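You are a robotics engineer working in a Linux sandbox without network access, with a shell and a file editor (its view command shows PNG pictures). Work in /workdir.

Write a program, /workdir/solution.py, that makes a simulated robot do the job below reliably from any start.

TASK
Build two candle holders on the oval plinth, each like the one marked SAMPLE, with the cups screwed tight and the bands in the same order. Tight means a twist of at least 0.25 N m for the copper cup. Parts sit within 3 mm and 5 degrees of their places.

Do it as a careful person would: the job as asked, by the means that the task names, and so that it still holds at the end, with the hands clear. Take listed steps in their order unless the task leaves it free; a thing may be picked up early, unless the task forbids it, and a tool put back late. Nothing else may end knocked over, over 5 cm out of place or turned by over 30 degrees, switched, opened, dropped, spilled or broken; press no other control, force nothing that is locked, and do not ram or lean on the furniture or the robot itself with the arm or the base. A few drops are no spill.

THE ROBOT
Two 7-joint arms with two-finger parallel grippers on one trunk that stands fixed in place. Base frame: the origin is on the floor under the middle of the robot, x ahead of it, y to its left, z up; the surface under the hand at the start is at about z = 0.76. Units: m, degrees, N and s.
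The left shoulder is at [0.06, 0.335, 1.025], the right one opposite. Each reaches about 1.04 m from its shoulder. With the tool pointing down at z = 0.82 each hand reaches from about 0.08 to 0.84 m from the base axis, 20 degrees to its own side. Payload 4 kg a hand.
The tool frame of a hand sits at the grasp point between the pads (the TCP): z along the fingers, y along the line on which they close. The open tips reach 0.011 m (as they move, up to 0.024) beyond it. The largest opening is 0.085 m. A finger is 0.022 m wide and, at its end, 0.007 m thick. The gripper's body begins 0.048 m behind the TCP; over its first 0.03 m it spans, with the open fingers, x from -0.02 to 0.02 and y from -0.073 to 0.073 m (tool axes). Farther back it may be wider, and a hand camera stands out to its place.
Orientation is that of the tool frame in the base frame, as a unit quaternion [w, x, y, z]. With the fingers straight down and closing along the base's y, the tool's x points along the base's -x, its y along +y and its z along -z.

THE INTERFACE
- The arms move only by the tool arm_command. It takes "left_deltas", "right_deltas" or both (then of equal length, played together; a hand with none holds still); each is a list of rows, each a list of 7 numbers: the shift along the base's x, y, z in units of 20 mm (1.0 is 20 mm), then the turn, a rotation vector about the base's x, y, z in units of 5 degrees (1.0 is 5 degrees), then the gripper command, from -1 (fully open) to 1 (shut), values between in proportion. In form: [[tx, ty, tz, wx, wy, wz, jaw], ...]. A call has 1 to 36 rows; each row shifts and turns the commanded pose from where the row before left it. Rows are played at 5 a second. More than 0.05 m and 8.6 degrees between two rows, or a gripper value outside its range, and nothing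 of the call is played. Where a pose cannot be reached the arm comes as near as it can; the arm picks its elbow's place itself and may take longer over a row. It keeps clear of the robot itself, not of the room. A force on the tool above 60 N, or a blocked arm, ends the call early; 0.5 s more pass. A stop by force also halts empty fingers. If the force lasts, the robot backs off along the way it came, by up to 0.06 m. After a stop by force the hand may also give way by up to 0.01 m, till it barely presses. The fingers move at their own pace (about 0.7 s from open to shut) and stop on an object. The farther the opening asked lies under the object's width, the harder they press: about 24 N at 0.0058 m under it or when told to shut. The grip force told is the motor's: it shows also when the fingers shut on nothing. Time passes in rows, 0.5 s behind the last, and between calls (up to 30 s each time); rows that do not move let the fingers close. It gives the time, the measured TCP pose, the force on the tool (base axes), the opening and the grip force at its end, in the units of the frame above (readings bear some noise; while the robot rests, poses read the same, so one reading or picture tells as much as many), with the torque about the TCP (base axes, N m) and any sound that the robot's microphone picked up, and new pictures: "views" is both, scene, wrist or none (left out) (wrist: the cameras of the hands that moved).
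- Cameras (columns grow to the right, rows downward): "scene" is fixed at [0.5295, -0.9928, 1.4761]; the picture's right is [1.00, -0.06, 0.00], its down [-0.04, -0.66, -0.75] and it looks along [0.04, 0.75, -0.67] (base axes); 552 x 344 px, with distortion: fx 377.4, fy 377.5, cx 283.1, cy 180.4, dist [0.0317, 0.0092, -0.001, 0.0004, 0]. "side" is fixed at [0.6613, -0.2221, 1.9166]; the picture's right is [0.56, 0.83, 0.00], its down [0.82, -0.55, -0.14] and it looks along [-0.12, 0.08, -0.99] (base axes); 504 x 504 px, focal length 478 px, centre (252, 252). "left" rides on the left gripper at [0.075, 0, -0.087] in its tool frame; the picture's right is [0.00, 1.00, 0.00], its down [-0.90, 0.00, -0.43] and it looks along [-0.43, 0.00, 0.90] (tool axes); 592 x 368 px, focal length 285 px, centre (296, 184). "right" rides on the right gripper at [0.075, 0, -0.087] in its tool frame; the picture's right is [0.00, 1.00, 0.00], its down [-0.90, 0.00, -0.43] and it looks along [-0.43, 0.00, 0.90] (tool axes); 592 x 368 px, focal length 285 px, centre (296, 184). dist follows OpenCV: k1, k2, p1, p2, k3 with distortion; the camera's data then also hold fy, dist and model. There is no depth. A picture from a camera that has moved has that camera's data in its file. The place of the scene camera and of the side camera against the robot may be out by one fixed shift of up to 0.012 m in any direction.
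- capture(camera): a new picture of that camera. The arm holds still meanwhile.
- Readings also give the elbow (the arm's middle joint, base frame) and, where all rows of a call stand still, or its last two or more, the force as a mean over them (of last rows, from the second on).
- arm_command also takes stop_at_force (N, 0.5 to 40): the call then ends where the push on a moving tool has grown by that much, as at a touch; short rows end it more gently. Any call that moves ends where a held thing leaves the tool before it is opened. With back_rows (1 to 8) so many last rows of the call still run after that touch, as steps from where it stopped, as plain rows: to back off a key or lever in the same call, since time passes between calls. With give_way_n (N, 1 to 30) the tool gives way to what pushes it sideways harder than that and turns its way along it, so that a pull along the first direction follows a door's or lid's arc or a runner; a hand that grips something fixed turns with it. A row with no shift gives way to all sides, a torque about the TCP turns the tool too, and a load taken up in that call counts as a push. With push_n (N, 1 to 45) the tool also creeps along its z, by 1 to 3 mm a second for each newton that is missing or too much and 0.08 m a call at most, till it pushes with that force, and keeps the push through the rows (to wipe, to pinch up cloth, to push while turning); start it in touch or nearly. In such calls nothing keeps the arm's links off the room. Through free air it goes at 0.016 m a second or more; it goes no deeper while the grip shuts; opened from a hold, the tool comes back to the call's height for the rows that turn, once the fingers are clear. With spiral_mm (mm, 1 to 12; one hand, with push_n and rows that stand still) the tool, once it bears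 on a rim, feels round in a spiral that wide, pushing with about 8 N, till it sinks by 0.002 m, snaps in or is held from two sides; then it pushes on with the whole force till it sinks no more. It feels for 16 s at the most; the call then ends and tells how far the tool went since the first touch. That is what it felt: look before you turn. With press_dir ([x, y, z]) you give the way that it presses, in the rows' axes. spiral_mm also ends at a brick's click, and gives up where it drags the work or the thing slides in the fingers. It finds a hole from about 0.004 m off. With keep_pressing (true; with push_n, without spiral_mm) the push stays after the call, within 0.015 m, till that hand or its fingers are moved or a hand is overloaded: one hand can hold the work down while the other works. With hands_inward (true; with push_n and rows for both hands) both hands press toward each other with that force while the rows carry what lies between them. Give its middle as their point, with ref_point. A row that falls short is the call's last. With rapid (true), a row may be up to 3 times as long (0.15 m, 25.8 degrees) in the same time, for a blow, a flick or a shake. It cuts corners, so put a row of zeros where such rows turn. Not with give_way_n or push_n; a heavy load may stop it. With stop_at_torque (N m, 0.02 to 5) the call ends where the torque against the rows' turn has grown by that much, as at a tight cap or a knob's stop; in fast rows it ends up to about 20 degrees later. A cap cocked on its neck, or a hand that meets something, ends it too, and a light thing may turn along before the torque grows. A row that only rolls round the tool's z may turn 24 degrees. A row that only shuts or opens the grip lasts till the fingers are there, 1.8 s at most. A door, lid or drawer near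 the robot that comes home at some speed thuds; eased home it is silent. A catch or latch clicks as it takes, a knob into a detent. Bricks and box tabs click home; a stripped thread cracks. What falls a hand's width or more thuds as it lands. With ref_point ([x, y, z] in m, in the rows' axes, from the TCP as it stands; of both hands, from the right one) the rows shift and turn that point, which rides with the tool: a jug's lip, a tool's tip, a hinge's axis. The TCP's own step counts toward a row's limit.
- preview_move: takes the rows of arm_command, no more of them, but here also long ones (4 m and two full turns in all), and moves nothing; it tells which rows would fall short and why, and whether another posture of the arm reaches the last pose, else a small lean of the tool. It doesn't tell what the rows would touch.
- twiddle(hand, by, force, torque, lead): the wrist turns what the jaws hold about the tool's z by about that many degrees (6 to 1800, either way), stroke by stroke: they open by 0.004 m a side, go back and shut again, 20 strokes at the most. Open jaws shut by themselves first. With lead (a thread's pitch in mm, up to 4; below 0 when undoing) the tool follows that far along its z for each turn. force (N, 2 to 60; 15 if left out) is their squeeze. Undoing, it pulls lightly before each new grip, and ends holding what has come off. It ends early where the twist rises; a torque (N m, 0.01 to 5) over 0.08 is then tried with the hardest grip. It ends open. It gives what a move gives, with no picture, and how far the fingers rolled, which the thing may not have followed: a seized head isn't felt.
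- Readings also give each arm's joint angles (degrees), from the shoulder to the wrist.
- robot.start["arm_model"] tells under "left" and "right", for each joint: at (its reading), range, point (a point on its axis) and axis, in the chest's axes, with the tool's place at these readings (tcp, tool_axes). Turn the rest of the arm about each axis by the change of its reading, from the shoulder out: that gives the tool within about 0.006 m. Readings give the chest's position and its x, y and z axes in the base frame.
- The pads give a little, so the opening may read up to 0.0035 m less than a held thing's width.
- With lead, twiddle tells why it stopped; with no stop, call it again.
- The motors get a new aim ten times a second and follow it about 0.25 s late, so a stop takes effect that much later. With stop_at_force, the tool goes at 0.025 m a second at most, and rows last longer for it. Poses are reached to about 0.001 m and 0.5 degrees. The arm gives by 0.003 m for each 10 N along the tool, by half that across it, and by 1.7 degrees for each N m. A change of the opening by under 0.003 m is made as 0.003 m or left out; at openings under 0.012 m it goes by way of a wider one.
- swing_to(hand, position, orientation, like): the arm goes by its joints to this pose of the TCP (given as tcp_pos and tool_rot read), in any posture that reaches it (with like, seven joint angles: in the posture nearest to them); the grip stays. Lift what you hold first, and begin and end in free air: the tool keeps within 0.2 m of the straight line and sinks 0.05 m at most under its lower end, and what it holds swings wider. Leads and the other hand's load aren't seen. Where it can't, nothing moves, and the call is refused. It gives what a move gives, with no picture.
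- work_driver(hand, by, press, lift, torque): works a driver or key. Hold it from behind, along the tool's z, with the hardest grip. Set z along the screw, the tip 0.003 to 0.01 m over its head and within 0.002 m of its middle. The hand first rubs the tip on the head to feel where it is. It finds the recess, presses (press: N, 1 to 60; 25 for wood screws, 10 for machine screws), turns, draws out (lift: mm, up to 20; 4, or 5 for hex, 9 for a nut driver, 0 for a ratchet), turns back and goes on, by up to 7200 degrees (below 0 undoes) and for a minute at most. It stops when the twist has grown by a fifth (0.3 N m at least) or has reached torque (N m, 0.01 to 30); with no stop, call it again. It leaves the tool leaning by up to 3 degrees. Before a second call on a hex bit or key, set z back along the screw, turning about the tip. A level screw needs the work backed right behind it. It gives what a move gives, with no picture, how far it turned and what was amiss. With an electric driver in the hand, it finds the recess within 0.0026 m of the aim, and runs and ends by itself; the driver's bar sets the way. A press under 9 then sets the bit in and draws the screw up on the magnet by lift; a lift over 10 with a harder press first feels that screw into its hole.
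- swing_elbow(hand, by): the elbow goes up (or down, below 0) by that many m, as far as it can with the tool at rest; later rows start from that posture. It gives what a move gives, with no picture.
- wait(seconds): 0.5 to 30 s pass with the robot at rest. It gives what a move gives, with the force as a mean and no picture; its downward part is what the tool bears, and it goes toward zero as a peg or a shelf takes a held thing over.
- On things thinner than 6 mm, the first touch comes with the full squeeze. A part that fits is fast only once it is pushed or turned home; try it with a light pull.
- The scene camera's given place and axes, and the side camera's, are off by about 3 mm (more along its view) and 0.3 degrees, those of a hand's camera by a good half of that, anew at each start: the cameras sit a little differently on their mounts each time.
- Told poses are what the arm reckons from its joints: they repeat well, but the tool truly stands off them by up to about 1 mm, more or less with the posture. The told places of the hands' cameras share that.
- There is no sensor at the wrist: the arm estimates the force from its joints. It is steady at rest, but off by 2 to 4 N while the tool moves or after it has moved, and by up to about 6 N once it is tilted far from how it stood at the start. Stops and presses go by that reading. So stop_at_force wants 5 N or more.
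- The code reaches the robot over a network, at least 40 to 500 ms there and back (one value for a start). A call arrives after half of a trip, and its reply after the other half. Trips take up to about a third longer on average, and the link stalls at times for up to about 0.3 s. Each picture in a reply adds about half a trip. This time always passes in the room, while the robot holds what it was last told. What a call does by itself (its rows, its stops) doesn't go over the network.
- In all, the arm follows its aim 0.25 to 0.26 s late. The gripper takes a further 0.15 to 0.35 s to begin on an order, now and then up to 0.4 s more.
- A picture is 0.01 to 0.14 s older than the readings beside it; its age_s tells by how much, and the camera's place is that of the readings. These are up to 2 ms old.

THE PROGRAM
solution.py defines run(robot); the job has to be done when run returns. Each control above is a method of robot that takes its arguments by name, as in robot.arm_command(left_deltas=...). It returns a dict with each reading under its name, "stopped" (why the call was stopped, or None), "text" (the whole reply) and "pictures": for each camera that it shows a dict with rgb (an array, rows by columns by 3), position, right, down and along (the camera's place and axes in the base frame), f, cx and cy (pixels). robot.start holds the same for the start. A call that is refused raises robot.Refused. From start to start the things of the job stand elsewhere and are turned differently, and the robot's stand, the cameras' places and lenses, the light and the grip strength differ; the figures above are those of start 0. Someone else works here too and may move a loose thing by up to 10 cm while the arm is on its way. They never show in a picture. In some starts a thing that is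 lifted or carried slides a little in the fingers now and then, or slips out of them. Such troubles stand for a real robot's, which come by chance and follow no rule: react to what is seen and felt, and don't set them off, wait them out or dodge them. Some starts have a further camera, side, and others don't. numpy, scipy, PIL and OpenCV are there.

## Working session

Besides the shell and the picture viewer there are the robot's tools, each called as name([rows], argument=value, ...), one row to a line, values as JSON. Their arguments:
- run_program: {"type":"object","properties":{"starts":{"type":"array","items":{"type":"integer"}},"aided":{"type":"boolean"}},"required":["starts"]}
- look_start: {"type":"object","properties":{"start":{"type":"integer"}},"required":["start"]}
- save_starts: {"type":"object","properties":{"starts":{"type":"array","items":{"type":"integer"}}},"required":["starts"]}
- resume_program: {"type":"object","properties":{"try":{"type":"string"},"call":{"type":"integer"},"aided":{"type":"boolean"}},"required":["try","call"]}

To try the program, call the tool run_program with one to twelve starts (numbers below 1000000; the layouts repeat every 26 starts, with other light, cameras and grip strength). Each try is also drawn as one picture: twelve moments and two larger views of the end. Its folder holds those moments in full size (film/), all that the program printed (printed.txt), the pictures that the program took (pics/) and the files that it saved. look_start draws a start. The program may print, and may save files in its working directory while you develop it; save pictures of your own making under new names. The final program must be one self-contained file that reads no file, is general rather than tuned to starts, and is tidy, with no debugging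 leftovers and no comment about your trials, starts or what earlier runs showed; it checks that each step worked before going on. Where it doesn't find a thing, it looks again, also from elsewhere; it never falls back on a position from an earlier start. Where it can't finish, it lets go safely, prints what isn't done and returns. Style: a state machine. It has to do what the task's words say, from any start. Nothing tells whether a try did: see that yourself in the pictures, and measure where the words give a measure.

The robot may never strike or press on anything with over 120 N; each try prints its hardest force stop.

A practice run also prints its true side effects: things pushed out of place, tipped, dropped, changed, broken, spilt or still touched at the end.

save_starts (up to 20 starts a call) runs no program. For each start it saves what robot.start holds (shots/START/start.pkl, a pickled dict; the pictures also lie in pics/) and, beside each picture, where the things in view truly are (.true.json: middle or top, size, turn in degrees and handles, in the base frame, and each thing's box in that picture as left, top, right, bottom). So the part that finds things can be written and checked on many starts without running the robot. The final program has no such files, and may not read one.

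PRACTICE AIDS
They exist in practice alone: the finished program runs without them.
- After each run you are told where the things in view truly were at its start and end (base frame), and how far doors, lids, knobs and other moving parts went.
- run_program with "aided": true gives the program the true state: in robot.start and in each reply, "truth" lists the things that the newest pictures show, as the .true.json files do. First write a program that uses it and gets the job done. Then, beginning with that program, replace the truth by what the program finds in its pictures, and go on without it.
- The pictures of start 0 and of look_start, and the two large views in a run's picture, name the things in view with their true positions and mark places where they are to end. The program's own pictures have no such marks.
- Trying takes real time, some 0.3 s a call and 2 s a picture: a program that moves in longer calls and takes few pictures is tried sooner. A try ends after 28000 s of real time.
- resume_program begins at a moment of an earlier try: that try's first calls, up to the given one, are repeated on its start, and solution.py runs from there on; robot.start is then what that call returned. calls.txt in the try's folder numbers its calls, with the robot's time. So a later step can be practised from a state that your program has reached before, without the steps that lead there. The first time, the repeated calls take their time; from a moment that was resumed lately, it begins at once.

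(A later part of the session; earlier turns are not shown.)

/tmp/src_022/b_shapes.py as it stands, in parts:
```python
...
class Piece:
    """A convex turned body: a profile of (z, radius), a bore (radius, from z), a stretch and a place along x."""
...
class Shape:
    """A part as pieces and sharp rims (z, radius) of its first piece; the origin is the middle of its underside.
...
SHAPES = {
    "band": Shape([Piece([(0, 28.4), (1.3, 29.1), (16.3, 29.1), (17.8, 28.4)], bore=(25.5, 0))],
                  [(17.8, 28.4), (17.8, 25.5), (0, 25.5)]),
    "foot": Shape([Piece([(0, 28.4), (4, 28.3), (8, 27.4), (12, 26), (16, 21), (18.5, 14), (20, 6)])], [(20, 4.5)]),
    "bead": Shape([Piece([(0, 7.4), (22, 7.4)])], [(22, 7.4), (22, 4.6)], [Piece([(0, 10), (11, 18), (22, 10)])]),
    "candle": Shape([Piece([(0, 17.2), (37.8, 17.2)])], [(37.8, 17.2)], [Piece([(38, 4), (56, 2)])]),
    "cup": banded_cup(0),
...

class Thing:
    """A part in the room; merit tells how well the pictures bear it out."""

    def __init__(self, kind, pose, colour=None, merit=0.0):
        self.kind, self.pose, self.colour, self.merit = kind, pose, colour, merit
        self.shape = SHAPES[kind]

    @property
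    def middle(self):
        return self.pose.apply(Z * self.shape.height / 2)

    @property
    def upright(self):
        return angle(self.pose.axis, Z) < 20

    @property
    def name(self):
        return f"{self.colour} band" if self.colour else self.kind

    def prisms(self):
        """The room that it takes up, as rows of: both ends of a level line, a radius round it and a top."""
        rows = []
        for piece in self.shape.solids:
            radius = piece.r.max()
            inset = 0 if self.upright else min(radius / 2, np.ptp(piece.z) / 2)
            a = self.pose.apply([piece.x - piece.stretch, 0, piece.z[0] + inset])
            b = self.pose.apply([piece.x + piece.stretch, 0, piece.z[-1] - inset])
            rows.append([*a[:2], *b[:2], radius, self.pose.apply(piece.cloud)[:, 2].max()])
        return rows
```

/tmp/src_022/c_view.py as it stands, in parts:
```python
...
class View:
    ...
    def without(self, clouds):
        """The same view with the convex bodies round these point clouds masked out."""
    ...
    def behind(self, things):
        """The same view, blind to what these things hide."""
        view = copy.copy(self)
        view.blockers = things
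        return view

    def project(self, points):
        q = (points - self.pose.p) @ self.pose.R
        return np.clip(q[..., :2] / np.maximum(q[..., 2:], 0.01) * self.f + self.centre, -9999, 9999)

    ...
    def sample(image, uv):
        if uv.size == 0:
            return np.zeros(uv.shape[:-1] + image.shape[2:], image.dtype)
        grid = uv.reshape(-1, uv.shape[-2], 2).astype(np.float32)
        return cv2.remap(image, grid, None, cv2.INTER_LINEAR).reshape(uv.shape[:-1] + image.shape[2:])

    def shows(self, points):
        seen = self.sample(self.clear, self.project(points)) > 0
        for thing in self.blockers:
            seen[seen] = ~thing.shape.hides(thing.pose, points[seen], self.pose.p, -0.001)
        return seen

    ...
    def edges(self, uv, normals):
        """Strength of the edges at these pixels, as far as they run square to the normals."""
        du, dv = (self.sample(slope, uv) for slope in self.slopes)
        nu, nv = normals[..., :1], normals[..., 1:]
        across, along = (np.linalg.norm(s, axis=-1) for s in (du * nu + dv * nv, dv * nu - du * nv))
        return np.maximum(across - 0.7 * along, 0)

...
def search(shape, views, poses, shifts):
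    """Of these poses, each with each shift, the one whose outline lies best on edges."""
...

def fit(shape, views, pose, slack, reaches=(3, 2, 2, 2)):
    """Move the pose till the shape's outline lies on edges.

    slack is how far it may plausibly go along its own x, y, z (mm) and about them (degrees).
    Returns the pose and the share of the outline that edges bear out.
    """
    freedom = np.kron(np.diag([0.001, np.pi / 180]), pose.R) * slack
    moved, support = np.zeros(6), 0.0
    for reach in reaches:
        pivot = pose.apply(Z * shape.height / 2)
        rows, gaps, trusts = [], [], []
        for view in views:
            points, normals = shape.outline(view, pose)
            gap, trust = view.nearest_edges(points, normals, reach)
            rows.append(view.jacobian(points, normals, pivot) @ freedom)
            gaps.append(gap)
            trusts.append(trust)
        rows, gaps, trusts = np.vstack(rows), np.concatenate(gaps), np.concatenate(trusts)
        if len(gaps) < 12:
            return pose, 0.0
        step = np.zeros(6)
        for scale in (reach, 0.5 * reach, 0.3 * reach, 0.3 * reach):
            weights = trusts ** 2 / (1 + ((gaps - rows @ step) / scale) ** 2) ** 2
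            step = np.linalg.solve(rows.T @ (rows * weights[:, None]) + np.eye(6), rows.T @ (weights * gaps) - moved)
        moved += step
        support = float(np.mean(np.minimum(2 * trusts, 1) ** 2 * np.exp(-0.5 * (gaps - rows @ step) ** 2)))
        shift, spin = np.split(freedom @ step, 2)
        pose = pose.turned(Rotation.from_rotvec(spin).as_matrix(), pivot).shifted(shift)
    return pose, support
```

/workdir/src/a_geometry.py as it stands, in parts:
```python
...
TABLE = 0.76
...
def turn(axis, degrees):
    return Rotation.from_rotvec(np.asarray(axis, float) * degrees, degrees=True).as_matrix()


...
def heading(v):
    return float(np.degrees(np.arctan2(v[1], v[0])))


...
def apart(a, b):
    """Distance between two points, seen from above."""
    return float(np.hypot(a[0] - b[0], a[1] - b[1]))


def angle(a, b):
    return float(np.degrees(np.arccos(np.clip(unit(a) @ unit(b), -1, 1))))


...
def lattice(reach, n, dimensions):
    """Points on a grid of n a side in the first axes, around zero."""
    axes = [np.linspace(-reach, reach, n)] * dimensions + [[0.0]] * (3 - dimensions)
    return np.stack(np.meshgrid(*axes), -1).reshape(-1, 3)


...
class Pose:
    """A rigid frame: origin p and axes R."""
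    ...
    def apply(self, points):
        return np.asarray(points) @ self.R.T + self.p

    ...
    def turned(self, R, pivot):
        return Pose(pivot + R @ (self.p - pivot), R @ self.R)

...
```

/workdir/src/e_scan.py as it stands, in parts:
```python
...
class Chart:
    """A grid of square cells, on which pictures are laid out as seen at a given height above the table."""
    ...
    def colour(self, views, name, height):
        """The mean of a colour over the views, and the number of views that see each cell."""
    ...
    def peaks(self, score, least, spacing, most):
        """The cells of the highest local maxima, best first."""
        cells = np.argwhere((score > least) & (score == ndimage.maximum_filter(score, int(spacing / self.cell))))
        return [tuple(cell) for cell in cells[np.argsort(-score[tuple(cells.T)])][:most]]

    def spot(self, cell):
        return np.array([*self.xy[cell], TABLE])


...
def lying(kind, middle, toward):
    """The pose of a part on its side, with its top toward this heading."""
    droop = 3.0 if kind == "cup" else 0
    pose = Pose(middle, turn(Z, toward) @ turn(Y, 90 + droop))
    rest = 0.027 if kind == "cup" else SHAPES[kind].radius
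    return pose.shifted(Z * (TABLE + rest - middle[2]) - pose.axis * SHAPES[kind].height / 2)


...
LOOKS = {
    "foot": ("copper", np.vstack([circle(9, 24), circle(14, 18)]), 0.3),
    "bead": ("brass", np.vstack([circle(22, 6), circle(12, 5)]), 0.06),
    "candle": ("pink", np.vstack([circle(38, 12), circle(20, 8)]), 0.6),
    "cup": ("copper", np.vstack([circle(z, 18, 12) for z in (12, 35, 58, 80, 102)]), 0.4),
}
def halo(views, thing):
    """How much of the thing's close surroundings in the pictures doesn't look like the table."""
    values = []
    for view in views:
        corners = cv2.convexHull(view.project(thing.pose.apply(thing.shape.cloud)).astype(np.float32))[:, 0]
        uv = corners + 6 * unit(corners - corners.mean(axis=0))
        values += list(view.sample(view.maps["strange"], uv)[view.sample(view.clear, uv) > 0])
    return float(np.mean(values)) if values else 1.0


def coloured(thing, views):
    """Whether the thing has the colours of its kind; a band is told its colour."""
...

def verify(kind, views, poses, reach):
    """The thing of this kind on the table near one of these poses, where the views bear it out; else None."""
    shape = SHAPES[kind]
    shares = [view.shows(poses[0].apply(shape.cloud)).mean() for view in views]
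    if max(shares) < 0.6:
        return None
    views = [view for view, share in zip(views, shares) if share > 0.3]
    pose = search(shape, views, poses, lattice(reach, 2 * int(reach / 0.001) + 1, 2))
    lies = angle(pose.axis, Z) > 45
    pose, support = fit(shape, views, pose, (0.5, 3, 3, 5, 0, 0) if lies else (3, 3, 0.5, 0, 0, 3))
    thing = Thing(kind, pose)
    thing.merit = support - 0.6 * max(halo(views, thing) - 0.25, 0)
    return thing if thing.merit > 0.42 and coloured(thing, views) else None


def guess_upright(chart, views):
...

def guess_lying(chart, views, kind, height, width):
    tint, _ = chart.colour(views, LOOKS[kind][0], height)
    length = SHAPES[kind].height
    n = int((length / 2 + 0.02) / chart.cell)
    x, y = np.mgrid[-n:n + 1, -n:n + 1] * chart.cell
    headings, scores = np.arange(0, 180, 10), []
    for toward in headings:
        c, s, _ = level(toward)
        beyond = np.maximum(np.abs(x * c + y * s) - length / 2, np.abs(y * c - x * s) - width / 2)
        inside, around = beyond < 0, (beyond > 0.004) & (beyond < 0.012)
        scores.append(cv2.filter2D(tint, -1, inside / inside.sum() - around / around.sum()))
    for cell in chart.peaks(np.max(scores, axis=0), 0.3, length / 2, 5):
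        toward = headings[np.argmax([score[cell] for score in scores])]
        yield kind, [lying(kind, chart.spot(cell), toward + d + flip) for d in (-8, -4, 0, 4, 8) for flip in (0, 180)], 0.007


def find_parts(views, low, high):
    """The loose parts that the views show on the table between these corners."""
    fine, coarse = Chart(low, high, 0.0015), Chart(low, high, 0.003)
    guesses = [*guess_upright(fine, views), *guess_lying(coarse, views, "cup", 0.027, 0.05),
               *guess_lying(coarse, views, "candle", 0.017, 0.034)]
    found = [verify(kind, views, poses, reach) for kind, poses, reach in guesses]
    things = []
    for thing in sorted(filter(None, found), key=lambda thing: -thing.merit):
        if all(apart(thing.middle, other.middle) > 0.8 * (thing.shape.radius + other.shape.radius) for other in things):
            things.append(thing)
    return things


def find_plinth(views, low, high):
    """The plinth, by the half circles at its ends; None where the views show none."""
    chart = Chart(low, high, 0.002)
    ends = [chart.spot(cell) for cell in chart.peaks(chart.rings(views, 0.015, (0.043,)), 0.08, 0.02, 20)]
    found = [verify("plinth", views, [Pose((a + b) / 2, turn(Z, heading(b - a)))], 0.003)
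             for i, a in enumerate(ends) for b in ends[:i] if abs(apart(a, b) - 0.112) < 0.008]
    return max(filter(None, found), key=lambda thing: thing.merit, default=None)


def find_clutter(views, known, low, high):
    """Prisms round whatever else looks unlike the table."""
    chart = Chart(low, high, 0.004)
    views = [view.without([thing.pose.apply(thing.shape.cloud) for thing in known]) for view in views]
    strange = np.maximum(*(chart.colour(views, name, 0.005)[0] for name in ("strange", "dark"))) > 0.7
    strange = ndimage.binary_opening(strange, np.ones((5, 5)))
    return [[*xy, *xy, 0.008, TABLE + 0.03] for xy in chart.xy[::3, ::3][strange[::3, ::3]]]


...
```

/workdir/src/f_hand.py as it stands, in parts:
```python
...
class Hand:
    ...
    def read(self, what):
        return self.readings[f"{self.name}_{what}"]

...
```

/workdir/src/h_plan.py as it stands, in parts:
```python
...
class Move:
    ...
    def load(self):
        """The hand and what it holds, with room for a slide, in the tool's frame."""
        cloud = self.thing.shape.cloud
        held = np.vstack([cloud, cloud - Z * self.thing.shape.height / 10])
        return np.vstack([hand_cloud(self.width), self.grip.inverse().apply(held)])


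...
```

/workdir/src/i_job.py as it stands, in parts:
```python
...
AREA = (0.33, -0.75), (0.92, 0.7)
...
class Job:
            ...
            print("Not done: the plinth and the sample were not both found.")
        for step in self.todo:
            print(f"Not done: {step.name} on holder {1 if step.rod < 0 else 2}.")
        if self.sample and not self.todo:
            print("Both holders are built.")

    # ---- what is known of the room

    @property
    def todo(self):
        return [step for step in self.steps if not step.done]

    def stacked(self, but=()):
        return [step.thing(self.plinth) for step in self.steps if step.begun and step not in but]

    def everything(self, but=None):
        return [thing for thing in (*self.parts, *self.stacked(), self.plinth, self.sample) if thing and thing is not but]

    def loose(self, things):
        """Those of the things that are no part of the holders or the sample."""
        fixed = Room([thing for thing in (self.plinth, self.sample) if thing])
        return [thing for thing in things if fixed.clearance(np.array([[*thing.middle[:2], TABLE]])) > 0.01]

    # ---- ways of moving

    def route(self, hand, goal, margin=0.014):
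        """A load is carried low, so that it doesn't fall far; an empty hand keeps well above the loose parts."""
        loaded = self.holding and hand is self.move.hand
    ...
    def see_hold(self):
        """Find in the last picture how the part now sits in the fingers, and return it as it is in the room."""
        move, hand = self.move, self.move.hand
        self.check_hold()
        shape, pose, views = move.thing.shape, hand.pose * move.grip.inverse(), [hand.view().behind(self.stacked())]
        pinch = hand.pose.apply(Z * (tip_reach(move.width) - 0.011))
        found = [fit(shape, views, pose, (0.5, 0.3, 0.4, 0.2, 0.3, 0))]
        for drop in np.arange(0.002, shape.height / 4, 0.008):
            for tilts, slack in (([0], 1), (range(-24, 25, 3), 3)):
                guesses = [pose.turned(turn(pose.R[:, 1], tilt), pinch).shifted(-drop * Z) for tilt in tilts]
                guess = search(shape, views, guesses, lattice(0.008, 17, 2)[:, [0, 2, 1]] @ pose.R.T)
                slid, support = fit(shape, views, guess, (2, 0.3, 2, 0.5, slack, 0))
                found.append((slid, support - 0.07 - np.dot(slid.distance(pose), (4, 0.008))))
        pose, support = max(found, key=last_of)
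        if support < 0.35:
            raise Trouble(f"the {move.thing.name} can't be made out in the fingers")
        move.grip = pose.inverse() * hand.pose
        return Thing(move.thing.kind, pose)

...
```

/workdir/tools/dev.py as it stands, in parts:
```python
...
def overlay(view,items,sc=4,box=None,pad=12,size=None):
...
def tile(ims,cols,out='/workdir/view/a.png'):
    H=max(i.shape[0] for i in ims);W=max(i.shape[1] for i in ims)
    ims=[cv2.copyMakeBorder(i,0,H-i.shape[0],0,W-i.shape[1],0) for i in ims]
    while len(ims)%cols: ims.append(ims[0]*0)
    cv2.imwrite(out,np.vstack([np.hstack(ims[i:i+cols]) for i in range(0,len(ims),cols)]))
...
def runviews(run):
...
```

View /workdir/view/a.png

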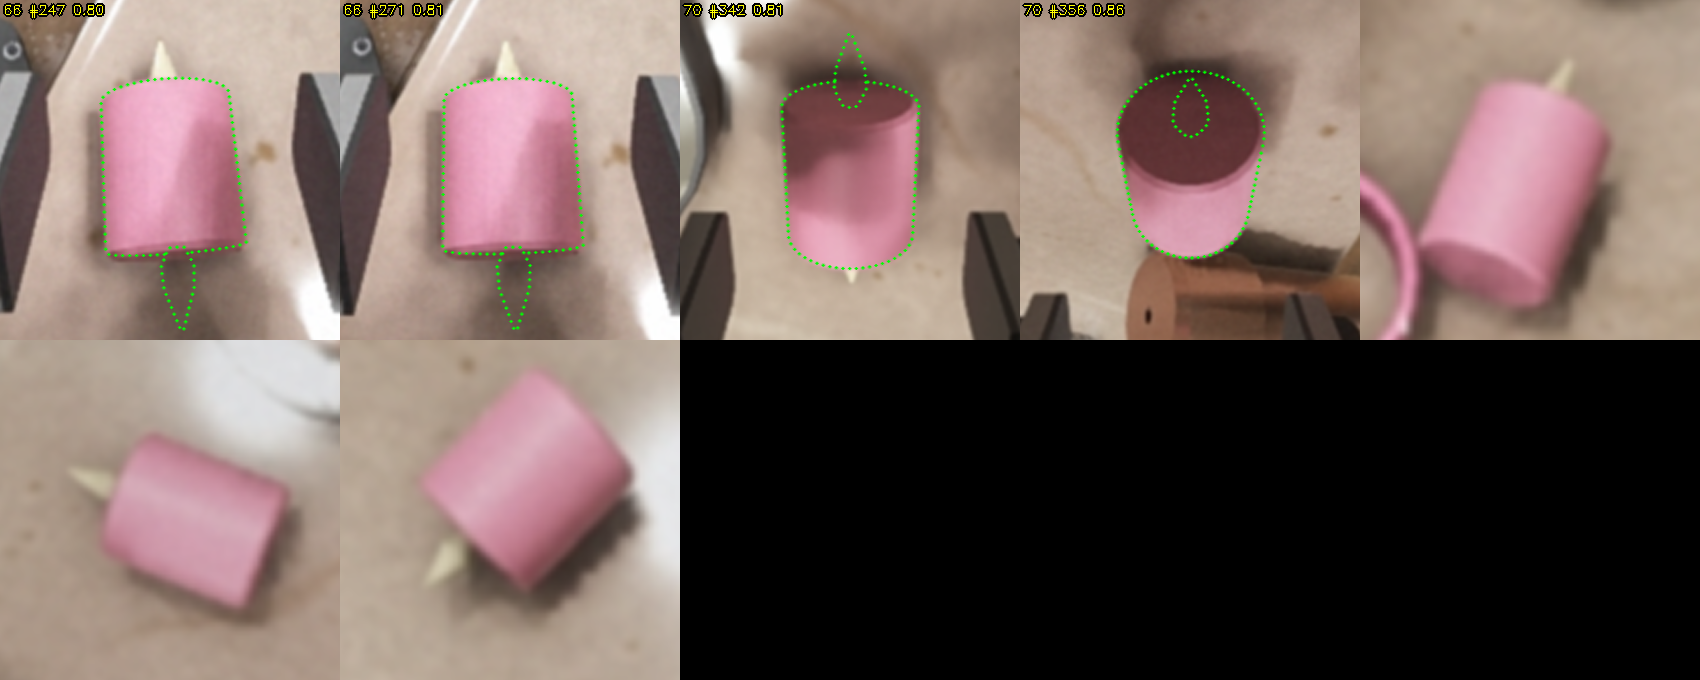

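```bash
cd /workdir; cp -r src /tmp/src_024; python3 - <<'E'
import glob,pickle,collections,numpy as np
S=collections.defaultdict(list)
for f in glob.glob('/workdir/runs/0[12][7823]_*/log.pkl'):
    for e in pickle.load(open(f,'rb')):
        if e['what']=='fit' and e['who']=='pick': S[e['kind']].append(round(e['support'],2))
for k,v in S.items(): print(k,len(v),sorted(v)[:14])
def sub(f,a,b,n=1):
    s=open(f).read(); assert s.count(a)==n,(f,a,s.count(a)); open(f,'w').write(s.replace(a,b))
# shapes
sub('src/b_shapes.py','''    "foot": Shape([Piece([(0, 28.4), (4, 28.3), (8, 27.4), (12, 26), (16, 21), (18.5, 14), (20, 6)])], [(20, 4.5)]),''',
'''    "foot": Shape([Piece([(0, 28.4), (4, 28.3), (8, 27.4), (12, 26), (16, 21), (18.5, 14), (20, 6)])],
                  [(20, 4.5), (0, 28.4), (0, 4.5)]),''')
sub('src/b_shapes.py','''[(37.8, 17.2)], [Piece([(38, 4), (56, 2)])]),''','''[(37.8, 17.2), (0, 17.2)], [Piece([(38, 4), (56, 2)])]),''')
sub('src/b_shapes.py','''    @property
    def upright(self):
        return angle(self.pose.axis, Z) < 20
''','''    @property
    def cloud(self):
        return self.pose.apply(self.shape.cloud)

    @property
    def tilt(self):
        return angle(self.pose.axis, Z)

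    @property
    def upright(self):
        return self.tilt < 8
''')
sub('src/b_shapes.py','''inset = 0 if self.upright else min(radius / 2, np.ptp(piece.z) / 2)''','''inset = min(radius, np.ptp(piece.z)) / 2 * np.sin(np.radians(self.tilt))''')
# fit: axes
sub('src/c_view.py','''def fit(shape, views, pose, slack, reaches=(3, 2, 2, 2)):
    """Move the pose till the shape's outline lies on edges.

    slack is how far it may plausibly go along its own x, y, z (mm) and about them (degrees).
    Returns the pose and the share of the outline that edges bear out.
    """
    freedom = np.kron(np.diag([0.001, np.pi / 180]), pose.R) * slack''','''def fit(shape, views, pose, slack, axes=np.eye(3), reaches=(3, 2, 2, 2)):
    """Move the pose till the shape's outline lies on edges.

    slack is how far it may plausibly go along the axes (mm) and about them (degrees).
    Returns the pose and the share of the outline that edges bear out.
    """
    freedom = np.kron(np.diag([0.001, np.pi / 180]), axes) * slack''')
sub('src/i_job.py','fit(shape, views, pose, (0.5, 0.3, 0.4, 0.2, 0.3, 0))','fit(shape, views, pose, (0.5, 0.3, 0.4, 0.2, 0.3, 0), pose.R)')
sub('src/i_job.py','fit(shape, views, guess, (2, 0.3, 2, 0.5, slack, 0))','fit(shape, views, guess, (2, 0.3, 2, 0.5, slack, 0), guess.R)')
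sub('src/c_view.py','''    def project(self, points):''','''    def softened(self):
        """The same view with wider edges, for a coarse search."""
        view = copy.copy(self)
        view.slopes = [2 * cv2.GaussianBlur(slope, (0, 0), 2) for slope in self.slopes]
        return view

    def project(self, points):''')
sub('src/e_scan.py','''def verify(kind, views, poses, reach):
    """The thing of this kind on the table near one of these poses, where the views bear it out; else None."""
    shape = SHAPES[kind]
    shares = [view.shows(poses[0].apply(shape.cloud)).mean() for view in views]
    if max(shares) < 0.6:
        return None
    views = [view for view, share in zip(views, shares) if share > 0.3]
    pose = search(shape, views, poses, lattice(reach, 2 * int(reach / 0.001) + 1, 2))
    lies = angle(pose.axis, Z) > 45
    pose, support = fit(shape, views, pose, (0.5, 3, 3, 5, 0, 0) if lies else (3, 3, 0.5, 0, 0, 3))
    thing = Thing(kind, pose)
    thing.merit = support - 0.6 * max(halo(views, thing) - 0.25, 0)
    return thing if thing.merit > 0.42 and coloured(thing, views) else None
''','''def verify(kind, views, poses, reach, alone=True):
    """The thing of this kind near one of these poses and as high, where the views bear it out; else None.

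    A thing that is taken to stand alone has to have bare table round it.
    """
    shape = SHAPES[kind]
    shares = [view.shows(poses[0].apply(shape.cloud)).mean() for view in views]
    if max(shares) < 0.6:
        return None
    views = [view for view, share in zip(views, shares) if share > 0.3]
    pose = search(shape, views, poses, lattice(reach, 2 * int(reach / 0.001) + 1, 2))
    pose, support = fit(shape, views, pose, (3, 3, 0.5, 0, 0, 4))
    thing = Thing(kind, pose)
    thing.merit = support - (0.6 * max(halo(views, thing) - 0.25, 0) if alone else 0.08)
    return thing if thing.merit > 0.42 and coloured(thing, views) else None
''')
sub('src/e_scan.py','''    guesses = [*guess_upright(fine, views), *guess_lying(coarse, views, "cup", 0.027, 0.05),
               *guess_lying(coarse, views, "candle", 0.017, 0.034)]
''','''    guesses = [*guess_upright(fine, views), *guess_lying_cups(coarse, views)]
''')
sub('src/e_scan.py','''def guess_lying(chart, views, kind, height, width):
    tint, _ = chart.colour(views, LOOKS[kind][0], height)
    length = SHAPES[kind].height
''','''def guess_lying_cups(chart, views):
    tint, _ = chart.colour(views, "copper", 0.027)
    length, width = SHAPES["cup"].height, 0.05
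''')
sub('src/e_scan.py','''        yield kind, [lying(kind, chart.spot(cell), toward + d + flip) for d in (-8, -4, 0, 4, 8) for flip in (0, 180)], 0.007
''','''        ways = [toward + stray + flip for stray in (-8, -4, 0, 4, 8) for flip in (0, 180)]
        yield "cup", [lying("cup", chart.spot(cell), way) for way in ways], 0.007
''')
sub('src/e_scan.py','''def find_plinth(views, low, high):''','''def find_leads(kind, views, known, low, high):
    """Places, each with a score, where a patch has the colour of this kind and is no known thing."""
    chart, (colour, _, _) = Chart(low, high, 0.003), LOOKS[kind]
    views = [view.without([thing.cloud for thing in known]) for view in views]
    tint = np.maximum(*(chart.colour(views, colour, height)[0] for height in (0.02, 0.035)))
    size = (0.005 if kind == "bead" else 0.5 * SHAPES[kind].radius) / chart.cell
    score = cv2.GaussianBlur(tint, (0, 0), size) - cv2.GaussianBlur(tint, (0, 0), 4 * size)
    return [(chart.spot(cell), score[cell]) for cell in chart.peaks(score, 0.1, 0.08, 30)]


def find_fallen(kind, views, known, spot):
    """The part of this kind near the spot, however it lies and whatever it rests on; None where there is none."""
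    shape, (colour, points, _) = SHAPES[kind], LOOKS[kind]
    heart = Z * (0.022 if kind == "bead" else points[:, 2].mean())
    cells = lattice(1, 31, 3) * [0.03 + shape.height / 2, 0.03 + shape.height / 2, 0.045] + spot + 0.045 * Z
    bare = [view.without([thing.cloud for thing in known]) for view in views]
    seen = np.array([view.sample(view.clear, view.project(cells.reshape(-1, 31, 3))).ravel() for view in bare])
    tints = np.array([view.colour(colour, cells.reshape(-1, 31, 3)).ravel() for view in bare])
    weights = ((tints * seen).sum(axis=0) / (seen.sum(axis=0) + 0.5)) ** 6 + 1e-12
    centre = np.average(cells, axis=0, weights=weights)
    soft, found = [view.softened() for view in views], []
    for tilt in range(0, 61 if kind == "bead" else 181, 30):
        for toward in np.linspace(0, 360, int(14 * np.sin(np.radians(tilt))) + 1, endpoint=False):
            R = turn(Z, toward) @ turn(Y, tilt)
            pose = search(shape, soft, [Pose(centre - R @ heart, R)], lattice(0.009, 7, 3))
            pose, support = fit(shape, views, pose, (5, 5, 5, 12, 12, 0), R, (7, 5, 4, 3, 2, 2))
            thing = Thing(kind, Pose(pose.p, turn(Z, heading(pose.axis)) @ turn(Y, angle(pose.axis, Z))), merit=support)
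            if support > 0.45 and thing.cloud[:, 2].min() > TABLE - 0.004 and coloured(thing, views):
                found += [thing, reversed_candle(thing)] if kind == "candle" else [thing]
    return max(found, key=lambda thing: thing.merit + wick_shown(thing, views), default=None)


def reversed_candle(candle):
    return Thing("candle", candle.pose.turned(turn(candle.pose.R[:, 1], 180), candle.middle), merit=candle.merit)


def wick_shown(thing, views):
    """How well the views bear out a wick on the thing."""
    if thing.kind != "candle":
        return 0.0
    return 0.3 * fit(WICK, [view.behind([thing]) for view in views], thing.pose, (0.5,) * 3 + (0,) * 3, reaches=(2,))[1]


def find_plinth(views, low, high):''')
sub('src/b_shapes.py','''

class Thing:''','''WICK = Shape([Piece([(38, 2), (43, 3.6), (56, 0.3)])], [])


class Thing:''')
sub('src/e_scan.py','views = [view.without([thing.pose.apply(thing.shape.cloud) for thing in known]) for view in views]','views = [view.without([thing.cloud for thing in known]) for view in views]')
sub('src/e_scan.py','view.project(thing.pose.apply(thing.shape.cloud))','view.project(thing.cloud)')
E
cat > /tmp/d3.py <<'E'
exec(open('/workdir/tools/dev.py').read())
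import time
ims=[]
for run,call,kind,c in [('024_start66',29,'foot',(0.502,0.059,0.77)),('024_start66',48,'foot',(0.543,-0.073,0.782)),('024_start69',28,'foot',(0.572,-0.371,0.788)),('024_start70',86,'foot',(0.645,-0.134,0.782)),('024_start69',224,'candle',(0.693,-0.127,0.793)),('024_start70',330,'candle',(0.637,0.042,0.777)),('024_start69',205,'cup',(0.62,-0.209,0.787)),('024_start69',79,'bead',(0.627,-0.221,0.771))]:
    L,get=runviews(run)
    C=[e['call'] for e in L if e['what']=='view' and e['call']>=call][:6]
    V=[get(k) for k in C]; 
    leads=sorted(find_leads(kind,V[1:],[],*AREA),key=lambda l:apart(l[0],c))
    V=[v for v in V if v.shows(np.array([c]))[0]]
    t0=time.time(); t=find_fallen(kind,V,[],leads[0][0])
    print(run,call,kind,len(V),'lead',leads[0][0],round(leads[0][1],2),len(leads),t and (np.round((t.middle-c)*1000),round(t.tilt),round(t.merit,2),round(wick_shown(t,V),2)),'%.0fs'%(time.time()-t0))
    if t: ims+=[overlay(v,[(t.shape,t.pose)]+[(WICK,t.pose)]*(kind=='candle'),size=210,pad=8) for v in V[:2]]
tile(ims,8)
E
python3 /tmp/d3.py
```

```text
Traceback (most recent call last):
  File "<stdin>", line 5, in <module>
KeyError: 'what'
Traceback (most recent call last):
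  File "/tmp/d3.py", line 8, in <module>
    leads=sorted(find_leads(kind,V[1:],[],*AREA),key=lambda l:apart(l[0],c))
                 ^^^^^^^^^^
NameError: name 'find_leads' is not defined
```

View /workdir/view/a.png

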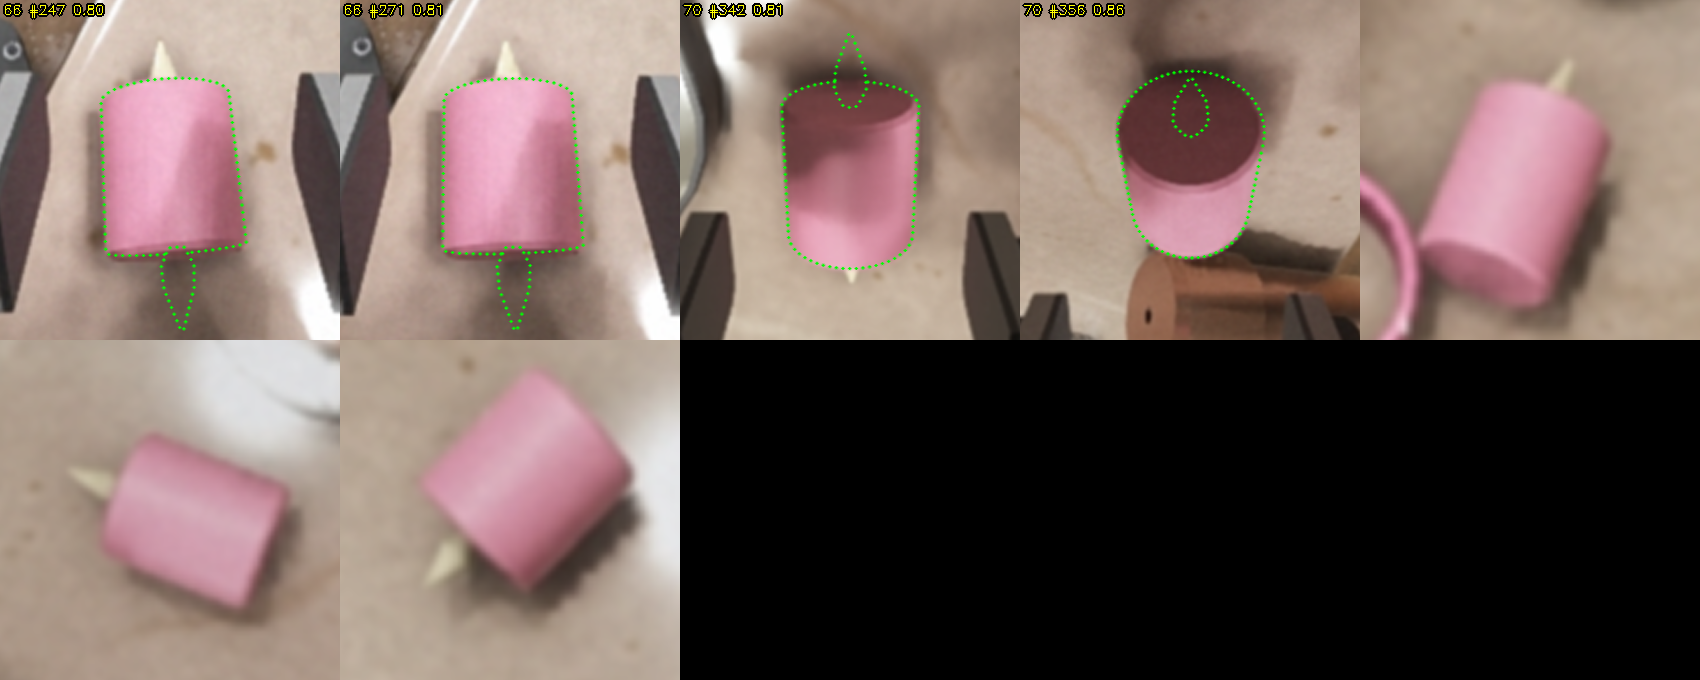

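```bash
cd /workdir; cat > tools/sub.py <<'E'
def sub(f,a,b,n=1):
    import glob
    f=glob.glob(f'/workdir/src/{f}_*.py')[0]
    s=open(f).read()
    if s.count(a)!=n: print('FAILED',f,s.count(a),a[:80]); return
    open(f,'w').write(s.replace(a,b))
E
python3 - <<'E'
exec(open('/workdir/tools/sub.py').read())
sub('b','''(18.5, 14), (20, 6)])], [(20, 4.5)]),''','''(18.5, 14), (20, 6)])],
                  [(20, 4.5), (0, 28.4), (0, 4.5)]),''')
sub('b','''[(37.8, 17.2)], [Piece([(38, 4), (56, 2)])]),''','''[(37.8, 17.2), (0, 17.2)], [Piece([(38, 4), (56, 2)])]),''')
sub('b','''    @property
    def upright(self):
        return angle(self.pose.axis, Z) < 20
''','''    @property
    def cloud(self):
        return self.pose.apply(self.shape.cloud)

    @property
    def tilt(self):
        return angle(self.pose.axis, Z)

    @property
    def upright(self):
        return self.tilt < 8
''')
sub('b','''inset = 0 if self.upright else min(radius / 2, np.ptp(piece.z) / 2)''','''inset = min(radius, np.ptp(piece.z)) / 2 * np.sin(np.radians(self.tilt))''')
sub('b','''

class Thing:''','''WICK = Shape([Piece([(38, 2), (43, 3.6), (56, 0.3)])], [])


class Thing:''')
sub('c','reaches=(3, 2, 2, 2)):','axes=np.eye(3), reaches=(3, 2, 2, 2)):')
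sub('c','along its own x, y, z (mm)','along the axes (mm)')
sub('c','np.pi / 180]), pose.R)','np.pi / 180]), axes)')
sub('i','(0.5, 0.3, 0.4, 0.2, 0.3, 0))','(0.5, 0.3, 0.4, 0.2, 0.3, 0), pose.R)')
sub('i','(2, 0.3, 2, 0.5, slack, 0))','(2, 0.3, 2, 0.5, slack, 0), guess.R)')
sub('c','''    def project(self, points):''','''    def softened(self):
        """The same view with wider edges, for a coarse search."""
        view = copy.copy(self)
        view.slopes = [2 * cv2.GaussianBlur(slope, (0, 0), 2) for slope in self.slopes]
        return view

    def project(self, points):''')
sub('e','''poses, reach):
    """The thing of this kind on the table near one of these poses, where the views bear it out; else None."""''','''poses, reach, alone=True):
    """The thing of this kind near one of these poses and as high, where the views bear it out; else None.

    A thing that is taken to stand alone has to have bare table round it.
    """''')
sub('e','''    lies = angle(pose.axis, Z) > 45
    pose, support = fit(shape, views, pose, (0.5, 3, 3, 5, 0, 0) if lies else (3, 3, 0.5, 0, 0, 3))''','''    pose, support = fit(shape, views, pose, (3, 3, 0.5, 0, 0, 4))''')
sub('e','support - 0.6 * max(halo(views, thing) - 0.25, 0)','support - (0.6 * max(halo(views, thing) - 0.25, 0) if alone else 0.08)')
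sub('e','''*guess_lying(coarse, views, "cup", 0.027, 0.05),
               *guess_lying(coarse, views, "candle", 0.017, 0.034)]''','''*guess_lying_cups(coarse, views)]''')
sub('e','''def guess_lying(chart, views, kind, height, width):
    tint, _ = chart.colour(views, LOOKS[kind][0], height)
    length = SHAPES[kind].height
''','''def guess_lying_cups(chart, views):
    tint, _ = chart.colour(views, "copper", 0.027)
    length, width = SHAPES["cup"].height, 0.05
''')
sub('e','''        yield kind, [lying(kind, chart.spot(cell), toward + d + flip) for d in (-8, -4, 0, 4, 8) for flip in (0, 180)], 0.007
''','''        ways = [toward + stray + flip for stray in (-8, -4, 0, 4, 8) for flip in (0, 180)]
        yield "cup", [lying("cup", chart.spot(cell), way) for way in ways], 0.007
''')
sub('e','[thing.pose.apply(thing.shape.cloud) for thing in known]','[thing.cloud for thing in known]')
sub('e','view.project(thing.pose.apply(thing.shape.cloud))','view.project(thing.cloud)')
open('/workdir/src/e_second_look.py','w').write('''

# ---------------------------------------------------------------- finding a part that has fallen

def find_leads(kind, views, known, low, high):
    """Places, each with a score, where a patch has the colour of this kind and is no known thing."""
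    chart, (colour, _, _) = Chart(low, high, 0.003), LOOKS[kind]
    views = [view.without([thing.cloud for thing in known]) for view in views]
    tint = np.maximum(*(chart.colour(views, colour, height)[0] for height in (0.02, 0.035)))
    size = (0.005 if kind == "bead" else 0.5 * SHAPES[kind].radius) / chart.cell
    score = cv2.GaussianBlur(tint, (0, 0), size) - cv2.GaussianBlur(tint, (0, 0), 4 * size)
    return [(chart.spot(cell), score[cell]) for cell in chart.peaks(score, 0.1, 0.08, 30)]


def patch_middle(colour, views, spot, reach):
    """The middle of the room over the spot that has this colour in all the views."""
    cells = (lattice(1, 31, 3) * [reach, reach, 0.045] + spot + 0.045 * Z).reshape(-1, 31, 3)
    seen = np.array([view.sample(view.clear, view.project(cells)) for view in views])
    tint = (seen * [view.colour(colour, cells) for view in views]).sum(axis=0) / (seen.sum(axis=0) + 0.5)
    return np.average(cells.reshape(-1, 3), axis=0, weights=tint.ravel() ** 6 + 1e-12)


def wick_first(candle, views):
    """The candle, turned end for end where the views show its wick at the other end."""
    views = [view.behind([candle]) for view in views]
    ways = [candle.pose, candle.pose.turned(turn(candle.pose.R[:, 1], 180), candle.middle)]
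    candle.pose = max(ways, key=lambda pose: fit(WICK, views, pose, (0.5, 0.5, 0.5, 0, 0, 0))[1])
    return candle


def find_fallen(kind, views, known, spot):
    """The part of this kind near the spot, however it lies and whatever it rests on; None where there is none."""
    shape, bare = SHAPES[kind], [view.without([thing.cloud for thing in known]) for view in views]
    middle = patch_middle(LOOKS[kind][0], bare, spot, 0.03 + shape.height / 2)
    heart = Z * shape.height / (1 if kind == "bead" else 2)
    soft, found = [view.softened() for view in views], []
    for tilt in range(0, 61 if kind == "bead" else 181, 30):
        for toward in np.linspace(0, 360, int(14 * np.sin(np.radians(tilt))) + 1, endpoint=False):
            R = turn(Z, toward) @ turn(Y, tilt)
            pose = search(shape, soft, [Pose(middle - R @ heart, R)], lattice(0.009, 7, 3))
            pose, support = fit(shape, views, pose, (5, 5, 5, 12, 12, 0), R, (7, 5, 4, 3, 2, 2))
            thing = Thing(kind, Pose(pose.p, turn(Z, heading(pose.axis)) @ turn(Y, angle(pose.axis, Z))), merit=support)
            if support > 0.45 and thing.cloud[:, 2].min() > TABLE - 0.02 * (kind == "candle") - 0.004 and coloured(thing, views):
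                found.append(thing)
    best = max(found, key=lambda thing: thing.merit, default=None)
    return wick_first(best, views) if best and kind == "candle" else best
''')
import glob,pickle,collections
S=collections.defaultdict(list)
for f in glob.glob('/workdir/runs/01[78]_*/log.pkl')+glob.glob('/workdir/runs/02[23]_*/log.pkl'):
    for e in pickle.load(open(f,'rb')):
        if e['what']=='fit' and e['who']=='pick': S[e['kind']].append(round(e['support'],2))
for k,v in S.items(): print(k,len(v),sorted(v)[:14])
E
python3 /tmp/d3.py
```

```text
foot 33 [0.72, 0.73, 0.73, 0.74, 0.75, 0.75, 0.75, 0.76, 0.76, 0.76, 0.76, 0.76, 0.78, 0.78]
bead 39 [0.27, 0.31, 0.79, 0.79, 0.8, 0.81, 0.82, 0.82, 0.82, 0.83, 0.83, 0.84, 0.84, 0.84]
cup 66 [0.6, 0.66, 0.73, 0.73, 0.73, 0.73, 0.73, 0.73, 0.74, 0.74, 0.74, 0.75, 0.76, 0.77]
band 119 [0.19, 0.2, 0.21, 0.21, 0.29, 0.6, 0.64, 0.67, 0.67, 0.67, 0.68, 0.69, 0.69, 0.7]
candle 30 [0.83, 0.83, 0.84, 0.84, 0.84, 0.85, 0.86, 0.88, 0.88, 0.88, 0.88, 0.89, 0.89, 0.9]Traceback (most recent call last):
  File "/tmp/d3.py", line 11, in <module>
    print(run,call,kind,len(V),'lead',leads[0][0],round(leads[0][1],2),len(leads),t and (np.round((t.middle-c)*1000),round(t.tilt),round(t.merit,2),round(wick_shown(t,V),2)),'%.0fs'%(time.time()-t0))
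                                                                                                                                                          ^^^^^^^^^^
NameError: name 'wick_shown' is not defined
```

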